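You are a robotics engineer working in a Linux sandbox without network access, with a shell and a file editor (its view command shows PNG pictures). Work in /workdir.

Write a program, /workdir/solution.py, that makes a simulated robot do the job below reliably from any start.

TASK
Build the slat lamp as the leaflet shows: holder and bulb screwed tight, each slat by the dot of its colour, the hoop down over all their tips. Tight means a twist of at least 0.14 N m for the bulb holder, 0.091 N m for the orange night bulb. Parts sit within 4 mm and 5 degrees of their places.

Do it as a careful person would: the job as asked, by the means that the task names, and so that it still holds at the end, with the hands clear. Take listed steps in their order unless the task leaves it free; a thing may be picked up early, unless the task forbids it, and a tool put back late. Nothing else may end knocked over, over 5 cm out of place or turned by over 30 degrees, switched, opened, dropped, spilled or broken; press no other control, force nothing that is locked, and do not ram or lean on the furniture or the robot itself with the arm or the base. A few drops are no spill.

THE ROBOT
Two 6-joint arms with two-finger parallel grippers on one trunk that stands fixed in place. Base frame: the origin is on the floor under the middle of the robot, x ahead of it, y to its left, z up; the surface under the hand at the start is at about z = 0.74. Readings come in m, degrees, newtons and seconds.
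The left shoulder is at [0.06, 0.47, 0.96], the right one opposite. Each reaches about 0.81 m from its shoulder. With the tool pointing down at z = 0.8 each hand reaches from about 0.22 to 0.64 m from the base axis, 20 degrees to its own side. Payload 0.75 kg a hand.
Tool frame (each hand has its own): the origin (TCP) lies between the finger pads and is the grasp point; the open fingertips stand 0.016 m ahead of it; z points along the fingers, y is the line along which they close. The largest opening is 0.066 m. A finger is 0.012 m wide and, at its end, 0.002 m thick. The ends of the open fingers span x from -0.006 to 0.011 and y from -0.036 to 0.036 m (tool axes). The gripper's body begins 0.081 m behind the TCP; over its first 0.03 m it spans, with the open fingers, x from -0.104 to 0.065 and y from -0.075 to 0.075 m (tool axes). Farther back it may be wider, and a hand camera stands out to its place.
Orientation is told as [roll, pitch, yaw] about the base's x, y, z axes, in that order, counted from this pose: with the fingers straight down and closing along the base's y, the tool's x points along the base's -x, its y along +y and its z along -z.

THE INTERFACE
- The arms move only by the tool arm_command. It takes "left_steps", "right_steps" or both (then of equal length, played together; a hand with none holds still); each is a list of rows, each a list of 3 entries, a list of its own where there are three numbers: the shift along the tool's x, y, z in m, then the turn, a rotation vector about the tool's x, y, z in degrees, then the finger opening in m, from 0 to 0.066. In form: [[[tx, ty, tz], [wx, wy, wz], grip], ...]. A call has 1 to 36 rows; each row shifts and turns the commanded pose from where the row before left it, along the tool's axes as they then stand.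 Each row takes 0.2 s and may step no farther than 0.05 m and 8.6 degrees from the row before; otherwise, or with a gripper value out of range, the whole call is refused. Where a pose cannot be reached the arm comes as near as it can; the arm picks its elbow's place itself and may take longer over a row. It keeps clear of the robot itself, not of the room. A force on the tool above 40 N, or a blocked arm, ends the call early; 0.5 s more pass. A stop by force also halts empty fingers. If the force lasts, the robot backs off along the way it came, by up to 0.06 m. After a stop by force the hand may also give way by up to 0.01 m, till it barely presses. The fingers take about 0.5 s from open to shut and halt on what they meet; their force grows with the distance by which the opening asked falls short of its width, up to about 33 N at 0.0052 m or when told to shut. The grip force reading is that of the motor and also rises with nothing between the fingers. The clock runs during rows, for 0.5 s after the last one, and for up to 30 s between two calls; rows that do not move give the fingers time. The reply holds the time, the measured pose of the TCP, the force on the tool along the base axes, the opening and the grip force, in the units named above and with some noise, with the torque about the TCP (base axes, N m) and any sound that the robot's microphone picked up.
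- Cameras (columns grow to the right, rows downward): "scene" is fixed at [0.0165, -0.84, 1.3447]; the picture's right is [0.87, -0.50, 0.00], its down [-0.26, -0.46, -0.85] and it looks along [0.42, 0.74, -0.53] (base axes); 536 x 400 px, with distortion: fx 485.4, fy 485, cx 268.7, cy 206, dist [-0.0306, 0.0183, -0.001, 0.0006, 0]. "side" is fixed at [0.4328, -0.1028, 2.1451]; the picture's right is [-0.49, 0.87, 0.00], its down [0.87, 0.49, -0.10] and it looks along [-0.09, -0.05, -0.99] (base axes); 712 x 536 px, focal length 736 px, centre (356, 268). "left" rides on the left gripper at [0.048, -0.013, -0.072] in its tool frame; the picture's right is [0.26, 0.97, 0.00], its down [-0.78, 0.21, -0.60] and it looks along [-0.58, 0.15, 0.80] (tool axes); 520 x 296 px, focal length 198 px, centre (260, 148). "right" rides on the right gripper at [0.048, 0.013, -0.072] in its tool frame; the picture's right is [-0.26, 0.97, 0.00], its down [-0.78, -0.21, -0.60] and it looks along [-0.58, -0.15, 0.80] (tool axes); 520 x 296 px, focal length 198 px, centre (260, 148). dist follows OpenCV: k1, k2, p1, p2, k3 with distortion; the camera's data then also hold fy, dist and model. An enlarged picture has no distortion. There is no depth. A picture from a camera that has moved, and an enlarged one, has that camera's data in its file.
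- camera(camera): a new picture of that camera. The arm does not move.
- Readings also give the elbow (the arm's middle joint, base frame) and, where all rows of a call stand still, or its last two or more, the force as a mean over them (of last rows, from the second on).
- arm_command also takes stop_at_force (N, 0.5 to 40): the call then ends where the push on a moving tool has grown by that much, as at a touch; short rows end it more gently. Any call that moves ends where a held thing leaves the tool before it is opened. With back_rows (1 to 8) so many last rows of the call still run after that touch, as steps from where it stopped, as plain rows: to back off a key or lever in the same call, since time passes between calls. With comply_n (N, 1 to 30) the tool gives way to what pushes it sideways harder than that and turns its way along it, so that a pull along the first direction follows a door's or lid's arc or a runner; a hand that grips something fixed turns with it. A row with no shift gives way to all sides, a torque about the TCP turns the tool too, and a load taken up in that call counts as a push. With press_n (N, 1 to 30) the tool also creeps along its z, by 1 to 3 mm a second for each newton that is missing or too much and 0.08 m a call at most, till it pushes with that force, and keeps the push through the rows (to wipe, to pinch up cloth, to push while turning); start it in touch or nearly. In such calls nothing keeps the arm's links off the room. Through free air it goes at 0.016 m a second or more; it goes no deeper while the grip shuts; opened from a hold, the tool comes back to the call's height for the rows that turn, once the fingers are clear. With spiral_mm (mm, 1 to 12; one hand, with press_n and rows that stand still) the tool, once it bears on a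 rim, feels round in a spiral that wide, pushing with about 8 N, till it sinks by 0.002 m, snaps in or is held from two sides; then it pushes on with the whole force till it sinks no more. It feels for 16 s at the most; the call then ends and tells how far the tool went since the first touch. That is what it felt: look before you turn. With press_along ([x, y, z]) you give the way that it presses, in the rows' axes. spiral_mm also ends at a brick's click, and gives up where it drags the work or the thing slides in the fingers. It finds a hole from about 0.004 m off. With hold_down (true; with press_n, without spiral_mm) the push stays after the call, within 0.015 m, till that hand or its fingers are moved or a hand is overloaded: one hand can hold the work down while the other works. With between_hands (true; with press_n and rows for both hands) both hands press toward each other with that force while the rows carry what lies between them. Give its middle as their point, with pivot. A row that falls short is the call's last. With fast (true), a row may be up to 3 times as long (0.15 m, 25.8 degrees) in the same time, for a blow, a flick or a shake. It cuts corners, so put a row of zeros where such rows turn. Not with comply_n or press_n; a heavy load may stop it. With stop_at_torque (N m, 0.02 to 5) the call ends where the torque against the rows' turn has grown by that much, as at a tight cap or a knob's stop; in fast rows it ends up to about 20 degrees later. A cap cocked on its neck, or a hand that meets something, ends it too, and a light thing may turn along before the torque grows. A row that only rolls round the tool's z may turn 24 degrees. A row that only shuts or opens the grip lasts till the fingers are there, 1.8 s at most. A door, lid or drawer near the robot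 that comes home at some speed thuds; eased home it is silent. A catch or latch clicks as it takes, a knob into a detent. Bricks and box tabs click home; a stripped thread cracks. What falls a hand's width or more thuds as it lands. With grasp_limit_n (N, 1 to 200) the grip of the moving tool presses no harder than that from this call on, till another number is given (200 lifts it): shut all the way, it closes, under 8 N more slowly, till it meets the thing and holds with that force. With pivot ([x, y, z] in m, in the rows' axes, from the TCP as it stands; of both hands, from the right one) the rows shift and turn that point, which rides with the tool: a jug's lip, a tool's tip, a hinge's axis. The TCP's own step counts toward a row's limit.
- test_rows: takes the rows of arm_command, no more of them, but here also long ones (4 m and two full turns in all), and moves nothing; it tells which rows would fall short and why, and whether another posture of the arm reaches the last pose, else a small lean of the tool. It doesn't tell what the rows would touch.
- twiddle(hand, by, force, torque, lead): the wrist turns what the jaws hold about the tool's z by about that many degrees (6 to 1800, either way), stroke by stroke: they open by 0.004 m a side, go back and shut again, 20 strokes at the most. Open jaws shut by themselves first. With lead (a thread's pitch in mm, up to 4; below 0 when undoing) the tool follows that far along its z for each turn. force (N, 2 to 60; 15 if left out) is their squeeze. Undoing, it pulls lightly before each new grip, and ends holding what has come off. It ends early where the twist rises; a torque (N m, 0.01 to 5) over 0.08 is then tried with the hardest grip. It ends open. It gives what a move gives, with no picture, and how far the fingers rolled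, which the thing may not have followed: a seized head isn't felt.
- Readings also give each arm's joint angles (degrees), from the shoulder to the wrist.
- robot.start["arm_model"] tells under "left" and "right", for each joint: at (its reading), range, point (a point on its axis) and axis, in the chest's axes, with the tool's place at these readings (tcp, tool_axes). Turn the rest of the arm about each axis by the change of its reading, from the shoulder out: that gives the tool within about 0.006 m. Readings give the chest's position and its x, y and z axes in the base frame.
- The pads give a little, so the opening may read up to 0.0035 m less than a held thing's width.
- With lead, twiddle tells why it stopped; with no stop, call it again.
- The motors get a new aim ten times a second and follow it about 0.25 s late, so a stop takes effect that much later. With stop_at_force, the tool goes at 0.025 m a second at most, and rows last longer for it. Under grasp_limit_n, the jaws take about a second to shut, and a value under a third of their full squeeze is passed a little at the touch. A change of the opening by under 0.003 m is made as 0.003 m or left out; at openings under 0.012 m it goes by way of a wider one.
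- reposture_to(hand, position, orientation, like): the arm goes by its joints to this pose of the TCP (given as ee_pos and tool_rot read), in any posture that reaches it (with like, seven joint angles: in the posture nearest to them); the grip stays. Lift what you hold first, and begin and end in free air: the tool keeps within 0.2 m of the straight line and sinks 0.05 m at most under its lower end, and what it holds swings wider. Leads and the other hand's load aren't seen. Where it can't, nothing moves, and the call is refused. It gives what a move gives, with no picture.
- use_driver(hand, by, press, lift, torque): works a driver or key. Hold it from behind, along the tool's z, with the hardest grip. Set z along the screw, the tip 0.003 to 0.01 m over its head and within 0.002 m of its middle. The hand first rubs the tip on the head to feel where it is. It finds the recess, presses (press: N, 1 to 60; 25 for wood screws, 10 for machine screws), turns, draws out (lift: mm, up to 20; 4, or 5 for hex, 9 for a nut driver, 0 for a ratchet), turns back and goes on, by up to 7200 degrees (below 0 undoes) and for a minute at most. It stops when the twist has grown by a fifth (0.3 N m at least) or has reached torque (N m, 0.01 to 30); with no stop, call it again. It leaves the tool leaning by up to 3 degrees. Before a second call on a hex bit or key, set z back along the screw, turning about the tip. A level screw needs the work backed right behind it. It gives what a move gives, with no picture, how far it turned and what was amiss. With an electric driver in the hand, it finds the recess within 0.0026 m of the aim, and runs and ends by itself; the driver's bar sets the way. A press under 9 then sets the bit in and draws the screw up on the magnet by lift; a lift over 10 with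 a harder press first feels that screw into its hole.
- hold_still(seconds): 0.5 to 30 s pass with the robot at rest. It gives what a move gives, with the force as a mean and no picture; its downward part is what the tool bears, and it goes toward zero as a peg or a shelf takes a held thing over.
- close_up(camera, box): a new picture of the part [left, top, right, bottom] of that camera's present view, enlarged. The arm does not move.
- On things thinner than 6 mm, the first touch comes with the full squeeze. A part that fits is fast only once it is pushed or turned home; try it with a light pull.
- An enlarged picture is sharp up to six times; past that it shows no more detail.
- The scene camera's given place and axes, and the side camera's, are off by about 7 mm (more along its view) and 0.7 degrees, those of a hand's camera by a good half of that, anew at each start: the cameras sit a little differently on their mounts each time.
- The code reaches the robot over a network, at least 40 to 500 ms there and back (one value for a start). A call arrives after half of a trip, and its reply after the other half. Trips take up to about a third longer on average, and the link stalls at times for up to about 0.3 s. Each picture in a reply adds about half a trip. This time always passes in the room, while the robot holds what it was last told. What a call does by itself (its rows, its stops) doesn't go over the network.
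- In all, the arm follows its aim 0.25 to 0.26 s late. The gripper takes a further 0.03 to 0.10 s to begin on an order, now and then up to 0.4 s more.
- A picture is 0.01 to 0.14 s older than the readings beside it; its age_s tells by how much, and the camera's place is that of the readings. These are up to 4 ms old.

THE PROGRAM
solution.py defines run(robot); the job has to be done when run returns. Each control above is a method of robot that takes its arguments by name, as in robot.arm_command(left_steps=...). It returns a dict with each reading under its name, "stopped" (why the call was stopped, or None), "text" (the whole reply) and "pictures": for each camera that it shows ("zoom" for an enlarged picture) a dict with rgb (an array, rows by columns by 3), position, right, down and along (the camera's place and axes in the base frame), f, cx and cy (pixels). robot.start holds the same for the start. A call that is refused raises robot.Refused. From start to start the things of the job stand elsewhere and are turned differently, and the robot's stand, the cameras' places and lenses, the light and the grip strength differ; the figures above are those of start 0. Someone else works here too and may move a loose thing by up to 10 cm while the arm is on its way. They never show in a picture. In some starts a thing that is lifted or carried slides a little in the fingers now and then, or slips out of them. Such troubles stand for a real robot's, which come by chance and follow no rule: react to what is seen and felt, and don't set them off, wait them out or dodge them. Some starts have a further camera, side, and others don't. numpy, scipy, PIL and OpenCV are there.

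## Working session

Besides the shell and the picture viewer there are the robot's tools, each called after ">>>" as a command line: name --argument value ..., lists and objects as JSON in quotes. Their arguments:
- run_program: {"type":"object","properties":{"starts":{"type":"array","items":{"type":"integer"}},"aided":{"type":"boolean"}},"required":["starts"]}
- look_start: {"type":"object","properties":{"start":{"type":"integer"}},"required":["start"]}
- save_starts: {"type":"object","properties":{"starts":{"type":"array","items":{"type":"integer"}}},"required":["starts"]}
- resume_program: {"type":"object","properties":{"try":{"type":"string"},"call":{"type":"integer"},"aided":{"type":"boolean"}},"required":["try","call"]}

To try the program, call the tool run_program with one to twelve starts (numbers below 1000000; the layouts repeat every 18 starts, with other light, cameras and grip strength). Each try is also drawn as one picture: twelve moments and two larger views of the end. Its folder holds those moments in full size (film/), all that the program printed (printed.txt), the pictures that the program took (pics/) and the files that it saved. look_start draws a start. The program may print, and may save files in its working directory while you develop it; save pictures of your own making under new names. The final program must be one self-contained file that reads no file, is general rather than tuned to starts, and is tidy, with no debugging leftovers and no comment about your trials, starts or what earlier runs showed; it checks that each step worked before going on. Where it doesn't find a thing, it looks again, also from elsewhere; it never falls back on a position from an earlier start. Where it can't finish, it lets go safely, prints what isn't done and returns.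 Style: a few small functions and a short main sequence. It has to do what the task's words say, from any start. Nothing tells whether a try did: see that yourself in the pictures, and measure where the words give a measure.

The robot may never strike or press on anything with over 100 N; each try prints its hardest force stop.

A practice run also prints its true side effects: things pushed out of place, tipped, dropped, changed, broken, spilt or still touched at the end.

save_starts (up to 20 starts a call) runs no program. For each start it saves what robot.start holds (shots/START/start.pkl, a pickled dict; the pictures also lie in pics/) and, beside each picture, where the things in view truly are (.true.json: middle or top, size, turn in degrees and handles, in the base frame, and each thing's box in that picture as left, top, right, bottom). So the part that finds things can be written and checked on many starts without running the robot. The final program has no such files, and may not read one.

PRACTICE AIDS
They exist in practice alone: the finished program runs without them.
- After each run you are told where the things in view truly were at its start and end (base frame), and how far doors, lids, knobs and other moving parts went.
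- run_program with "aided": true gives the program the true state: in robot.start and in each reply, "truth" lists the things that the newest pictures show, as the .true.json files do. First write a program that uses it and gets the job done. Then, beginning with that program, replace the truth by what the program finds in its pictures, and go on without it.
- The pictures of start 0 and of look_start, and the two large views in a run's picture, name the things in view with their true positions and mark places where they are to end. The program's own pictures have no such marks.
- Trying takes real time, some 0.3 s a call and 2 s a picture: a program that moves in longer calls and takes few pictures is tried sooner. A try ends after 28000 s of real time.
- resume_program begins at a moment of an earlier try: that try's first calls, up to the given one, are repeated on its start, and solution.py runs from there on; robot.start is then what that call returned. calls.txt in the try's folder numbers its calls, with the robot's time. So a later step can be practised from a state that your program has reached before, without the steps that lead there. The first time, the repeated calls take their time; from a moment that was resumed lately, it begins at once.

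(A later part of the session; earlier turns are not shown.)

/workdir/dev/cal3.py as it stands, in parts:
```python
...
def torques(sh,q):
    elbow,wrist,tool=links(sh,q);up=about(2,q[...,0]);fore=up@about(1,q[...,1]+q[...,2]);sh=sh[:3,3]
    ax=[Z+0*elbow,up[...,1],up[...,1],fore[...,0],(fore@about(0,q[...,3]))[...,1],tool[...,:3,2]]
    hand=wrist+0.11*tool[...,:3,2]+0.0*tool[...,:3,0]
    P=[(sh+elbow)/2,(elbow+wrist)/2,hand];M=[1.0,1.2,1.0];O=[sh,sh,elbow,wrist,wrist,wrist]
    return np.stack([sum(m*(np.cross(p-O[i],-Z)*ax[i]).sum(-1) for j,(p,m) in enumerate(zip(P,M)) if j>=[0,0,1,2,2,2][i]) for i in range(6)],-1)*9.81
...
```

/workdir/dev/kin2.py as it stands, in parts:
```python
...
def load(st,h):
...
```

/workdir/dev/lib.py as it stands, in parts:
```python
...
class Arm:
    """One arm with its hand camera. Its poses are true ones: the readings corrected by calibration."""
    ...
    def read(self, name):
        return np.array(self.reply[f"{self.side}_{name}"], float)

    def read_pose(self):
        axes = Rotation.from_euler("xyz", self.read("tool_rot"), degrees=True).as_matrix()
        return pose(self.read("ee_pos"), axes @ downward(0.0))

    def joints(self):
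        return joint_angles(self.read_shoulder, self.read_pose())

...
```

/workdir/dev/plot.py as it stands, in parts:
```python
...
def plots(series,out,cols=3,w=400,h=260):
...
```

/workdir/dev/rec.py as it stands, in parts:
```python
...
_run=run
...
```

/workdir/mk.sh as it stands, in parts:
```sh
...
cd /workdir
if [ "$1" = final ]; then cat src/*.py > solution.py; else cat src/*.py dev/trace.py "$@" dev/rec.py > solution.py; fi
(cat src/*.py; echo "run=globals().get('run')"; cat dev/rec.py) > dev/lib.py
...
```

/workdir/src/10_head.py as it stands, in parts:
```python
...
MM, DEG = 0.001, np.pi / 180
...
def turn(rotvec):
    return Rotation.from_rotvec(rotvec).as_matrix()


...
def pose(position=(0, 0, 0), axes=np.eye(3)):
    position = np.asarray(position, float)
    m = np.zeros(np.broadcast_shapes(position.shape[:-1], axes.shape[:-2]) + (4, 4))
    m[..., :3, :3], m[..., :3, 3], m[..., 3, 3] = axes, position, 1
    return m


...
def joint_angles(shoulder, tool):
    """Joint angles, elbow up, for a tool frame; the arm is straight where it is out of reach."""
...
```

>>> run_program --starts '[127,133]' --aided true

```text
start 127: the program crashed; ended at 821 s after 405 calls; force stops 0; side effects: none; picture: runs/028_start127/film.png
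truly, at the start (base frame, m): shade slat middle [0.324, -0.295, 0.813], turned -90.0 degrees; shade slat middle [0.278, 0.015, 0.813], turned -90.0 degrees; shade slat middle [0.416, -0.295, 0.813], turned -90.0 degrees; shade slat middle [0.462, 0.015, 0.813], turned -90.0 degrees; shade slat middle [0.37, 0.015, 0.813], turned -90.0 degrees; shade slat middle [0.462, -0.295, 0.813], turned -90.0 degrees; shade slat middle [0.508, 0.015, 0.813], turned -90.0 degrees; shade slat middle [0.278, -0.295, 0.813], turned -90.0 degrees; shade slat middle [0.508, -0.295, 0.813], turned -90.0 degrees; shade slat middle [0.416, 0.015, 0.813], turned -90.0 degrees; shade slat middle [0.324, 0.015, 0.813], turned -90.0 degrees; shade slat middle [0.37, -0.295, 0.813], turned -90.0 degrees; grooved hoop middle [0.394, 0.231, 0.758], turned -36.0 degrees; bulb holder middle [0.307, -0.352, 0.766], turned 23.0 degrees; orange night bulb middle [0.446, -0.475, 0.763], turned -120.0 degrees; slotted lamp base middle [0.405, -0.14, 0.771], turned -90.0 degrees
truly, at the end (base frame, m): shade slat middle [0.323, -0.295, 0.813], turned -90.0 degrees; shade slat middle [0.277, 0.015, 0.813], turned -90.0 degrees; shade slat middle [0.415, -0.295, 0.813], turned -90.0 degrees; shade slat middle [0.461, 0.015, 0.813], turned -90.0 degrees; shade slat middle [0.369, 0.015, 0.813], turned -90.0 degrees; shade slat middle [0.461, -0.295, 0.813], turned -90.0 degrees; shade slat middle [0.507, 0.015, 0.813], turned -90.0 degrees; shade slat middle [0.277, -0.295, 0.813], turned -90.0 degrees; shade slat middle [0.507, -0.295, 0.813], turned -90.0 degrees; shade slat middle [0.415, 0.015, 0.813], turned -90.0 degrees; shade slat middle [0.323, 0.015, 0.813], turned -90.0 degrees; shade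 slat middle [0.369, -0.295, 0.813], turned -90.0 degrees; grooved hoop middle [0.394, 0.231, 0.758], turned -36.0 degrees; bulb holder middle [0.405, -0.14, 0.8], turned -43.0 degrees; orange night bulb middle [0.405, -0.14, 0.832], turned 72.0 degrees; slotted lamp base middle [0.405, -0.14, 0.771], turned -91.0 degrees
r cost 26 lean -85 w30 ->[61 -228 -15] #20 c0.62 [0.1 -0.1 0.7 0.1 0.2 -0.0] w29.0
    own #21 c0.63 [-0.2 0.2 -0.6 -0.5 0.9 -0.0]
    low True 6 [-0.4 -0.2 4.2][-0.2 -0.0 3.4][1.5 0.4 2.4][0.0 0.3 1.9][-0.2 0.3 0.6]
@133 take holder cream [51 -245 -15] r cost 10 lean -55 w30 ->[0 0 6] #22 c0.54 [-0.2 -0.4 -0.4 -1.9 0.2 0.0] w28.3 lamp [-0.0 0.0 0.0 0.0 0.0 -0.0]
    own #23 c0.55 [-0.5 0.9 1.5 0.4 1.0 -0.0]
    low True 5 [0.2 0.7 13.6][-1.1 -0.0 6.9][0.0 0.1 5.9][0.5 0.7 3.5][0.4 0.5 -1.2] lamp [0.4 -0.4 -0.1 0.0 0.1 -0.0]
 screw 1080 deg, med 0.04 [-0.01 -0.02 -0.01 -0.04 0.04 0.08 0.11 0.29]checkpoint holder call 269
 plan 5s
@269 take bulb orange [42 -335 -18] r cost 26 lean -85 w13 ->[-13 -284 -17] #24 c0.69 [0.5 0.1 0.9 -0.3 -0.3 0.0] w11.9
    own #25 c0.74 [-1.3 0.3 0.4 -0.4 -0.9 0.0]
    low True 10 [1.5 0.3 3.6][-0.8 -0.1 1.0][-0.6 -0.2 -0.2][-0.5 -0.1 -0.4][-0.2 -0.0 -0.5]
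@293 take bulb orange [-28 -310 -17] r cost 11 lean -55 w26 ->[0 -0 25] #26 c0.59 [-1.3 -1.5 -0.1 -1.1 0.5 -0.0] w23.8 lamp [-1.0 1.5 0.3 0.0 -0.1 -0.8]
    own #27 c0.79 [-4.2 0.2 -0.6 -0.4 4.4 -0.0]
    low False 12 [0.1 -0.3 13.0][-0.8 -0.1 8.7][-0.6 0.5 7.9][-0.6 0.7 7.1] lamp [-0.5 -0.9 3.9 0.4 0.9 1.6]
    own #28 c0.71 [-1.3 -0.1 1.2 -0.5 2.6 0.0]
    low True 9 [-0.1 -0.3 13.6][-1.1 -0.7 8.3][-0.2 1.2 6.3][-0.6 1.2 5.2][-2.1 0.1 -0.9] lamp [1.4 -0.6 -4.2 -0.3 -0.8 -1.4]
 screw 564 deg, med 0.03 [-0.05 0.03 0.01 0.08 0.13 0.14 0.20 0.27]checkpoint bulb call 399

@399 take slat green [102 156 33] r cost 13 lean 30 w3 ->[48 -0 -16] #29 c0.87 [0.2 0.8 0.0 2.4 -0.0 0.7]Traceback (most recent call last):
  File "<frozen runpy>", line 203, in _run_module_as_main
  File "<frozen runpy>", line 88, in _run_code
  File "solution.py", line 1384, in run
    try: _run(r)
         ~~~~^^^
  File "solution.py", line 1335, in run
    bring(room,choose_slat(room,slot),slot_frame(slot));save(f'ck_slat{slot}',room)
    ~~~~~^^^^^^^^^^^^^^^^^^^^^^^^^^^^^^^^^^^^^^^^^^^^^^
  File "solution.py", line 1218, in bring
    take(room, thing, move)
    ~~~~^^^^^^^^^^^^^^^^^^^
  File "solution.py", line 1294, in take
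    _take(room,thing,move);print(f' w{move.arm.read("width")/MM:.1f}',end='')
    ~~~~~^^^^^^^^^^^^^^^^^
  File "solution.py", line 1129, in take
    raise Trouble(f"the fingers met something over the {thing.name}")
<run_path>.Trouble: the fingers met something over the slat

start 133: the program crashed; ended at 968 s after 404 calls; force stops 0; side effects: none; picture: runs/028_start133/film.png
truly, at the start (base frame, m): shade slat middle [0.324, -0.195, 0.813], turned -90.0 degrees; shade slat middle [0.278, 0.115, 0.813], turned -90.0 degrees; shade slat middle [0.416, -0.195, 0.813], turned -90.0 degrees; shade slat middle [0.462, 0.115, 0.813], turned -90.0 degrees; shade slat middle [0.37, 0.115, 0.813], turned -90.0 degrees; shade slat middle [0.462, -0.195, 0.813], turned -90.0 degrees; shade slat middle [0.508, 0.115, 0.813], turned -90.0 degrees; shade slat middle [0.278, -0.195, 0.813], turned -90.0 degrees; shade slat middle [0.508, -0.195, 0.813], turned -90.0 degrees; shade slat middle [0.416, 0.115, 0.813], turned -90.0 degrees; shade slat middle [0.324, 0.115, 0.813], turned -90.0 degrees; shade slat middle [0.37, -0.195, 0.813], turned -90.0 degrees; grooved hoop middle [0.38, 0.221, 0.758], turned 167.0 degrees; bulb holder middle [0.376, -0.287, 0.766], turned 123.0 degrees; orange night bulb middle [0.439, -0.309, 0.763], turned 139.0 degrees; slotted lamp base middle [0.405, -0.04, 0.771], turned -90.0 degrees
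truly, at the end (base frame, m): shade slat middle [0.323, -0.195, 0.813], turned -90.0 degrees; shade slat middle [0.277, 0.115, 0.813], turned -90.0 degrees; shade slat middle [0.415, -0.195, 0.813], turned -90.0 degrees; shade slat middle [0.447, -0.016, 0.827], turned -60.0 degrees; shade slat middle [0.369, 0.115, 0.813], turned -90.0 degrees; shade slat middle [0.461, -0.195, 0.813], turned -90.0 degrees; shade slat middle [0.507, 0.115, 0.813], turned -90.0 degrees; shade slat middle [0.277, -0.195, 0.813], turned -90.0 degrees; shade slat middle [0.507, -0.195, 0.813], turned -90.0 degrees; shade slat middle [0.415, 0.115, 0.813], turned -90.0 degrees; shade slat middle [0.453, -0.04, 0.827], turned -91.0 degrees; shade slat middle [0.369, -0.195, 0.813], turned -90.0 degrees; grooved hoop middle [0.38, 0.221, 0.758], turned 167.0 degrees; bulb holder middle [0.405, -0.04, 0.8], turned 151.0 degrees; orange night bulb middle [0.405, -0.04, 0.832], turned -120.0 degrees; slotted lamp base middle [0.405, -0.04, 0.771], turned -91.0 degrees
0.3 -0.1 -0.1 -0.2 0.3 0.0] w29.0 lamp [-0.0 -0.0 -0.1 -0.0 -0.0 -0.0]
    own #22 c0.71 [0.1 0.5 0.6 0.1 1.2 -0.0]
    low True 8 [-0.9 -0.8 3.4][0.9 -0.7 3.9][0.5 1.0 3.6][-0.4 0.1 1.6][-0.4 0.5 0.3] lamp [0.1 1.1 -0.1 -0.0 -0.0 0.0]
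 screw 1092 deg, med 0.05 [0.03 0.08 0.08 0.12 0.04 0.16 0.24 0.39]checkpoint holder call 234

@234 take bulb orange [37 -268 -18] r cost 12 lean -65 w26 ->[-0 0 25] #23 c0.76 [-0.8 0.4 -0.8 0.1 0.6 0.0] w24.0 lamp [0.0 0.0 -0.0 -0.0 -0.0 -0.0]
    own #24 c0.58 [0.4 0.0 -1.1 0.4 -2.0 0.0]
    low True 12 [-0.5 0.9 15.6][-1.0 -0.9 13.1][-0.5 0.2 8.9][-0.2 0.2 5.5][0.6 -1.2 -0.9] lamp [-0.3 -0.4 -0.0 0.1 0.0 -0.5]
 screw 552 deg, med 0.04 [-0.01 0.01 0.03 0.04 0.09 0.17 0.15 0.36]checkpoint bulb call 325

@325 take slat green [-83 155 33] r cost 12 lean 20 w3 ->[48 0 -16] #25 c0.86 [0.4 1.5 0.0 1.9 0.0 0.9] w2.2 lamp [0.1 -0.3 0.0 0.0 0.0 -0.3]
    watch route 3s #26 c0.84 [0.1 0.3 2.4 0.2 0.2 -0.8]
    low False 7 [-0.6 0.2 17.5][0.4 0.0 17.5][2.2 0.5 16.6][1.3 0.9 15.1] lamp [0.1 0.0 -0.1 0.0 -0.0 -0.0]
    own #27 c0.83 [1.2 -0.2 0.7 -0.2 -0.2 0.7]
    low True 10 [-1.1 -1.3 7.7][-0.3 -0.5 6.1][-0.4 -0.3 3.6][0.3 0.2 3.5][2.2 2.9 3.0]
@366 take slat blue [55 156 33] l cost 11 lean 15 w3 ->[42 24 -16] #28 c0.88 [-0.3 -1.9 0.0 -2.3 -0.4 -0.7] w2.2 lamp [0.0 -0.0 0.0 -0.0 0.0 -0.0]
    own #29 c0.85 [-1.2 -0.1 0.7 0.1 1.1 -0.5]
    low True 15 [-0.7 0.6 1.0][-0.6 0.0 5.2][0.5 -0.4 1.3][0.4 -0.3 1.1][0.1 -0.2 1.1]
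@396 take slat yellow [-129 154 33] r cost 9 lean 15 w3 ->[42 -24 -16] #30 c0.89 [-0.6 -1.3 -0.0 -1.8 -0.0 0.4]Traceback (most recent call last):
  File "<frozen runpy>", line 203, in _run_module_as_main
  File "<frozen runpy>", line 88, in _run_code
  File "solution.py", line 1384, in run
    try: _run(r)
         ~~~~^^^
  File "solution.py", line 1335, in run
    bring(room,choose_slat(room,slot),slot_frame(slot));save(f'ck_slat{slot}',room)
    ~~~~~^^^^^^^^^^^^^^^^^^^^^^^^^^^^^^^^^^^^^^^^^^^^^^
  File "solution.py", line 1218, in bring
    take(room, thing, move)
    ~~~~^^^^^^^^^^^^^^^^^^^
  File "solution.py", line 1294, in take
    _take(room,thing,move);print(f' w{move.arm.read("width")/MM:.1f}',end='')
    ~~~~~^^^^^^^^^^^^^^^^^
  File "solution.py", line 1129, in take
    raise Trouble(f"the fingers met something over the {thing.name}")
<run_path>.Trouble: the fingers met something over the slat
```

```bash
cd /workdir && python3 - <<'E'
s=open('dev/rec.py').read()
s=s.replace("    try: _run(r)\n","    try: _run(r)\n    except Exception as e:\n        tb=_tb.extract_tb(e.__traceback__);print('\\nCRASH',repr(e),[f'{t.name}:{t.lineno}' for t in tb[-4:]])\n")
open('dev/rec.py','w').write(s)
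E
cat > dev/steps.py <<'E'
from vw import *
def steps(d,a,b):
    st,log=pickle.load(open(f'/workdir/runs/{d}/log.pkl','rb'))
    class Rb: start=st
    A={s:Arm(Rb,s) for s in('left','right')};C={s:A[s].read_pose() for s in A}
    for i,(n,k,r) in enumerate(log[:b]):
        if n!='arm_command':
            if i>=a: print(i+1,n)
            continue
        s='left' if 'left_steps' in k else 'right';c0=C[s].copy();m0=A[s].read_pose();q0=A[s].joints()
        for row in k[s+'_steps']: C[s]=C[s]@pose(row[0],turn(np.array(row[1])*DEG))
        A[s].reply=r;m=A[s].read_pose()
        if r['stopped'] or 'out of reach' in r['text']: C[s]=m
        if i>=a: print(i+1,s[0],len(k[s+'_steps']),'dcmd',((C[s]-c0)[:3,3]/MM).round(1),'dmeas',((m-m0)[:3,3]/MM).round(1),'lag',((m-C[s])[:3,3]/MM).round(1),'dq',((A[s].joints()-q0)/DEG).round(1),'F',A[s].read('wrist_force'),'w',round(float(A[s].read('width'))*1e3,1))
    print((A[s].joints()/DEG).round())
if __name__=='__main__': steps(sys.argv[1],int(sys.argv[2]),int(sys.argv[3]))
E
cd dev; python3 steps.py 028_start127 399 405; python3 steps.py 028_start133 398 404;  python3 steps.py 028_start133 338 366; head -c 1500 ../runs/028_start133/printed.txt; head -c 900 ../runs/028_start127/printed.txt
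```

```text
400 r 19 dcmd [ 98.3 149.  -21. ] dmeas [102.  149.3  -2.2] lag [ 1.9 -1.6  3.2] dq [ -3.4  28.1 -45.1  23.8  -2.4  40.8] F [-13.9 -12.8  -0.4] w 13.6
401 close_up
402 r 3 dcmd [-2.2  0.7 17.7] dmeas [-3.5  0.2 -9.5] lag [  0.6  -2.2 -24. ] dq [ 0.7 -2.4  6.4 -0.7 -5.4 -2.6] F [17.8 14.  -1.6] w 13.6
403 r 2 dcmd [ -0.4   0.4 -21. ] dmeas [-0.1  2.4  5. ] lag [ 1.  -0.2  2. ] dq [ 0.2 -0.1 -0.6  0.   0.1  0.3] F [-12.7 -12.2  -0.3] w 13.6
404 r 3 dcmd [  1.4  -4.1 -11.3] dmeas [  0.   -2.1 -11.5] lag [-0.4  1.8  1.8] dq [-0.1  0.2  1.7  0.4 -1.5 -1.2] F [3.9 4.3 3.1] w 13.6
405 r 2 dcmd [-0.8  4.2  1.3] dmeas [1.5 1.6 3. ] lag [ 1.9 -0.8  3.5] dq [ 0.   0.1 -0.7 -0.1  0.   0. ] F [-13.4 -12.4  -1. ] w 13.6
[ 42. -25.  33.  24.  59. -56.]
399 r 6 dcmd [-22.8  17.6 -12.3] dmeas [-22.7  20.7 -11.7] lag [ 1.5 -0.7  3.7] dq [ 2.6  3.7 -4.7  0.2  0.4 -0.9] F [ -7.3 -18.4  -2.4] w 13.2
400 close_up
401 r 3 dcmd [-1.8 -0.4 14. ] dmeas [ -3.2  -3.4 -10.6] lag [  0.1  -3.7 -20.9] dq [ 0.7 -1.8  5.5 -1.7 -3.9  0.1] F [ 7.5 19.4  0.6] w 13.2
402 r 2 dcmd [  0.5   1.4 -20.3] dmeas [0.8 2.9 2.4] lag [ 0.5 -2.2  1.8] dq [ 0.1  0.6 -1.6 -0.1  0.6  0.1] F [ -1.9 -11.2  -0.3] w 13.2
403 r 3 dcmd [ -0.5  -1.6 -11.5] dmeas [ 0.3  0.3 -9.3] lag [ 1.3 -0.3  4. ] dq [-0.   0.5  0.8 -0.  -1.2 -0. ] F [ -3.9 -14.1  -0.7] w 13.2
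404 r 2 dcmd [-0.2 -0.4 -4.2] dmeas [ 0.1  0.8 -1. ] lag [1.6 0.8 7.2] dq [ 0.   0.1  0.1 -0.  -0.4 -0.1] F [1.3 2.8 3.4] w 13.2
[ 70. -26.  30.   0.  70. -20.]
339 close_up
340 l 36 dcmd [-17.9 432.  133.6] dmeas [-16.6 429.8 121.9] lag [-0.2 -0.8 -6.3] dq [ 61.6 -44.   14.5 -65.   33.1   3.9] F [ 1.6 -0.6 -6.3] w 66.0
341 l 9 dcmd [-26.5  11.6  20.2] dmeas [-26.6  11.4  21.2] lag [-0.3 -1.  -5.3] dq [ 10.2  -4.   -1.2 -11.1   6.8   0.9] F [ 2.1 -0.6 -4.2] w 66.0
342 r 2 dcmd [  0.5   0.1 -20.8] dmeas [ 0.1 -0.5  0.7] lag [-2.6 -1.1  6. ] dq [-0.1  0.1 -0.2  0.2  0.4 -0.3] F [-10.1  -9.3  -1. ] w 2.2
343 r 2 dcmd [ 2.1  1.6 -1.9] dmeas [ 2.5  2.1 -2. ] lag [-2.2 -0.6  5.9] dq [-0.1  1.  -1.4  0.1  0.5 -0.1] F [-11.3  -9.7  -1.4] w 2.2
344 r 2 dcmd [-1.1 -1.4 -5.8] dmeas [-0.4 -1.4 -3.2] lag [-1.5 -0.6  8.5] dq [-0.1 -0.   0.7  0.1 -0.5 -0.2] F [-0.7 -1.1  2. ] w 2.2
345 r 2 dcmd [0.2 4.  2. ] dmeas [ 0.9  2.5 -1.4] lag [-0.8 -2.1  5.2] dq [ 0.1  0.7 -0.9 -0.1  0.2  0.2] F [-10.1 -10.   -1.2] w 2.2
346 r 2 dcmd [ 2.1 -2.3 18.4] dmeas [-0.4 -0.6 -0.8] lag [ -3.3  -0.4 -14.1] dq [-0.  -0.   0.2  0.  -0.  -0.1] F [10.9 11.2  0.5] w 2.2
347 r 2 dcmd [  0.5  -0.2 -18.8] dmeas [ 0.8 -0.4  0. ] lag [-3.  -0.7  4.7] dq [-0.1 -0.1  0.1  0.  -0.2 -0. ] F [-5.6 -6.3  0.5] w 2.2
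348 r 3 dcmd [-2.  -1.6 -8.7] dmeas [ 1.4  0.  -0.9] lag [ 0.4  0.9 12.5] dq [-0.1  0.   0.2  0.  -0.5  0.1] F [-1.3 -2.4  8.6] w 2.2
349 r 3 dcmd [-2.3  3.4 16.6] dmeas [-0.9  0.5 -1.5] lag [ 1.8 -1.9 -5.5] dq [ 0.1  0.   0.3  0.  -0.3 -0.1] F [7.3 5.7 1.7] w 2.2
350 r 4 dcmd [ 1.6  0.6 15.7] dmeas [-1.7 -0.3  2.4] lag [ -1.5  -2.8 -18.8] dq [ 0.1 -0.  -0.5 -0.1  1.1 -0. ] F [-0.4 -0.4 -3.8] w 2.2
351 r 4 dcmd [-3.2 -2.7  0.8] dmeas [-2.  -1.9  2. ] lag [ -0.3  -2.  -17.6] dq [ 0.  -0.6  0.7 -0.1  0.1  0.2] F [ 5.6  4.8 -2.5] w 2.2
352 close_up
353 close_up
354 r 2 dcmd [ 0.1  1.1 -0.6] dmeas [-0.5  0.6  1.3] lag [ -1.   -2.5 -15.7] dq [ 0.1 -0.7  1.2 -0.1 -1.3  0.6] F [12.9 11.6 -0.1] w 2.2
355 r 2 dcmd [  4.7  -0.4 -18.8] dmeas [2.6 2.1 0.9] lag [-3.1  0.   4. ] dq [-0.   0.7 -1.4 -0.   0.6  0.2] F [-10.8  -9.7  -1.3] w 2.2
356 r 2 dcmd [-1.3 -1.  -5.2] dmeas [ 1.  -0.9 -1.9] lag [-0.8  0.1  7.3] dq [-0.1  0.2 -0.1  0.   0.  -0.2] F [-0.8  0.   2.3] w 2.2
357 r 2 dcmd [-2.5  2.8 -1.6] dmeas [-0.7  1.6 -1.8] lag [ 1.  -1.1  7.1] dq [ 0.2  0.2 -0.  -0.  -0.2  0.2] F [ 0.7 -0.7  3.9] w 2.2
358 r 2 dcmd [ 2.6 -2.6 -0.3] dmeas [ 0.2 -0.3 -0.3] lag [-1.4  1.2  7.1] dq [-0.   0.   0.   0.  -0.  -0.2] F [-0.8 -0.6  2.9] w 2.2
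359 r 3 dcmd [ 0.1 -0.4 -6.7] dmeas [ 2.4 -0.8 -1. ] lag [ 0.9  0.9 12.7] dq [-0.2  0.   0.2  0.1 -0.6 -0.2] F [1.7 1.1 9.1] w 2.2
360 r 3 dcmd [-2.6  3.6 15.8] dmeas [-3.4 -1.1 -9.7] lag [  0.1  -3.8 -12.7] dq [ 0.1 -0.   1.9  0.2 -1.5 -0.6] F [12.2 12.1  0.1] w 2.2
361 r 2 dcmd [  0.8   0.2 -19. ] dmeas [ 0.8  0.8 -1.6] lag [ 0.1 -3.2  4.7] dq [ 0.   0.4 -0.3  0.  -0.  -0. ] F [-9.4 -9.8 -0.8] w 2.2
362 r 2 dcmd [-1.5 -0.6 -5.6] dmeas [ 0.1  0.4 -2.5] lag [ 1.7 -2.2  7.8] dq [ 0.   0.3 -0.1  0.  -0.  -0. ] F [-1.3 -3.   3.6] w 2.2
363 r 2 dcmd [ 0.2  0.2 -4.6] dmeas [ 0.5  0.3 -0.1] lag [ 2.  -2.1 12.3] dq [-0.   0.   0.  -0.  -0.2  0.1] F [-6.  -7.4  5.6] w 2.2
364 r 2 dcmd [-0.3 -0.2 -4.5] dmeas [ 1.1  1.7 -0.5] lag [ 3.4 -0.1 16.3] dq [ 0.   0.   0.2  0.1 -0.9  0. ] F [-2.  -3.3  9.7] w 2.2
365 r 3 dcmd [0. 0. 0.] dmeas [ 0.2 -0.3  0.1] lag [ 3.6 -0.4 16.4] dq [-0.   0.  -0.1 -0.1  0.1  0. ] F [-0.6 -1.6 -1.1] w 13.2
366 r 7 dcmd [ 3.7  2.6 52.2] dmeas [-1.9  0.2 14.5] lag [ -2.   -2.8 -21.3] dq [ 0.2 -0.3 -2.4 -0.5  3.5  0.6] F [ 0.7  0.3 -4.9] w 13.2
[ 44. -37.  48.  14.  66. -50.]
[398.8 -34.5 781.0] gbrygbrygbry byrgbrgyybrg 74

@74 locate holder #15 c0.65 [1.3 -0.4 -0.3 -1.0 -1.0 -1.3] ev-0.06 ev-0.14 -> [-26 -247 -15] [0.60 -0.80 0.01]
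@81 locate bulb #18 c0.71 [0.3 0.1 -0.6 -0.1 0.4 0.9] -> [37 -268 -18] [0.65 0.76 0.01]
@87 locate hoop #20 c0.81 [-0.6 -0.4 -1.1 -0.4 -0.4 1.2] -> [-28 261 -23] [-0.00 0.01 1.00]checkpoint found call 94

@94 take holder cream [-26 -247 -15] r cost 10 lean -55 w30 ->[0 0 6] #21 c0.65 [-0.3 -0.1 -0.1 -0.2 0.3 0.0] w29.0 lamp [-0.0 -0.0 -0.1 -0.0 -0.0 -0.0]
    own #22 c0.71 [0.1 0.5 0.6 0.1 1.2 -0.0]
    low True 8 [-0.9 -0.8 3.4][0.9 -0.7 3.9][0.5 1.0 3.6][-0.4 0.1 1.6][-0.4 0.5 0.3] lamp [0.1 1.1 -0.1 -0.0 -0.0 0.0]
 screw 1092 deg, med 0.05 [0.03 0.08 0.08 0.12 0.04 0.16 0.24 0.39]checkpoint holder call 234

@234 take bulb orange [37 -268 -18] r cost 12 lean -65 w26 ->[-0 0 25] #23 c0.76 [-0.8 0.4 -0.8 0.1 0.6 0.0] w24.0 lamp [0.0 0.0 -0.0 -0.0 -0.0 -0.0]
    own #24 c0.58 [0.4 0.0 -1.1 0.4 -2.0 0.0]
    low True 12 [-0.5 0.9 15.6][-1.0 -0.9 13.1][-0.5 0.2 8.9][-0.2 0.2 5.5][0.6 -1.2 -0.9] lamp [-0.3 -0.4 -0.0 0.1 0.0 -0.5]
 screw 552 deg, med 0.04 [-0.01 0.01 0.03 0.04 0.09 0.17 0.15 0.36]checkpoint bulb call 325

@325 take slat green [-83 155 33] r cost 12 lean 20 w3 ->[48 0 -16] #25 c0.86 [0.4 1.5 0.0 1.9 0.0 0.9] w2.2 lamp [0.1 -0.3 0.0 0.0 0.0 -0.3]
    watch route 3s #26 c0.84 [0.1 0.3 2.4 0.2 0.2 -0.8]
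    low False 7 [-0.6 0.2 17.5][0.4 0.0 17.5][2.2 0.5 16.6][1.3 0.9 15.1] lamp [0.1 0.0 -0.1 0.0 -0.0 -0.0]
[395.3 -140.4 781.0] gbrygbrygbry byrgbrgyybrg 83

@83 locate holder #13 c0.57 [4.2 -2.1 2.7 0.6 0.8 2.8] ev-0.11 ev-0.00 -> [-98 -212 -15] [-0.92 -0.40 -0.00]
@99 locate bulb #17 c0.70 [-1.0 0.0 -0.3 0.6 0.4 0.4] -> [42 -335 -18] [-0.87 0.49 0.01]
@105 locate hoop #19 c0.80 [0.1 0.2 -1.3 0.7 0.2 -0.5] -> [-13 371 -23] [0.00 -0.00 1.00]checkpoint found call 113
 plan 5s
@113 take holder cream [-98 -212 -15] r cost 26 lean -85 w30 ->[61 -228 -15] #20 c0.62 [0.1 -0.1 0.7 0.1 0.2 -0.0] w29.0
    own #21 c0.63 [-0.2 0.2 -0.6 -0.5 0.9 -0.0]
    low True 6 [-0.4 -0.2 4.2][-0.2 -0.0 3.4][1.5 0.4 2.4][0.0 0.3 1.9][-0.2 0.3 0.6]
@133 take holder cream [51 -245 -15] r cost 10 lean -55 w30 ->[0 0 6] #22 c0.54 [-0.2 -0.4 -0.4 -1.9 0.2 0.0] w28.3 lamp [-0.0 0.0 0.0 0.0 0.0 -0.0]
    own #23 c0.55 [-0.5 0.9 1.5 0.4 1.0 -0.0]
    low True 5 [0.2 0.7 13.6][-1.1 -0.0 6.9][0.0 0.1 5.9][0.5 0.7 3.5][0.4 0.
```

```bash
cd /workdir && cat > dev/fr1.py <<'E'
from cal3 import *
def jointlog(d,side):
    st,log=pickle.load(open(f'/workdir/runs/{d}/log.pkl','rb'))
    class Rb: start=st
    A=Arm(Rb,side);C=A.read_pose();R=[]
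    for i,(n,k,r) in enumerate(log):
        if n!='arm_command' or side+'_steps' not in k: continue
        q0=A.joints();P=[C]
        for row in k[side+'_steps']: C=C@pose(row[0],turn(np.array(row[1])*DEG));P.append(C)
        A.reply=r
        if r['stopped'] or 'out of reach' in r['text']: C=A.read_pose();break
        R.append((i+1,joint_angles(A.read_shoulder,np.array(P)),q0,A.joints(),np.r_[A.read('wrist_force'),A.read('wrist_torque')]))
    return A,R
if __name__=='__main__':
  from plot import plots
  S=[]
  for d in('028_start133','028_start127'):
    A,R=jointlog(d,'right');Q=np.array([r[3] for r in R]);T=torques(A.read_shoulder,Q);lag=(Q-np.array([r[1][-1] for r in R]))/DEG;dq=(Q-np.array([r[2] for r in R]))/DEG
    short=np.array([len(r[1])<12 for r in R])
    for j in range(6):
        x=T[:,j] if j in(1,2,3,4) else Q[:,j];up=(dq[:,j]>.15)&short;dn=(dq[:,j]<-.15)&short
        S.append((f'{d[-3:]} j{j+1}',[(x[m],np.clip(lag[m,j],-2.5,2.5)) for m in(up,dn)]))
  import plot,cv2 as c;pl=c.polylines;c.polylines=lambda *a:0
  plots(S,'/workdir/m.png',3,430,250)
E
cd dev; rm -f ../m.png; python3 fr1.py
```

```text
(no output)
```

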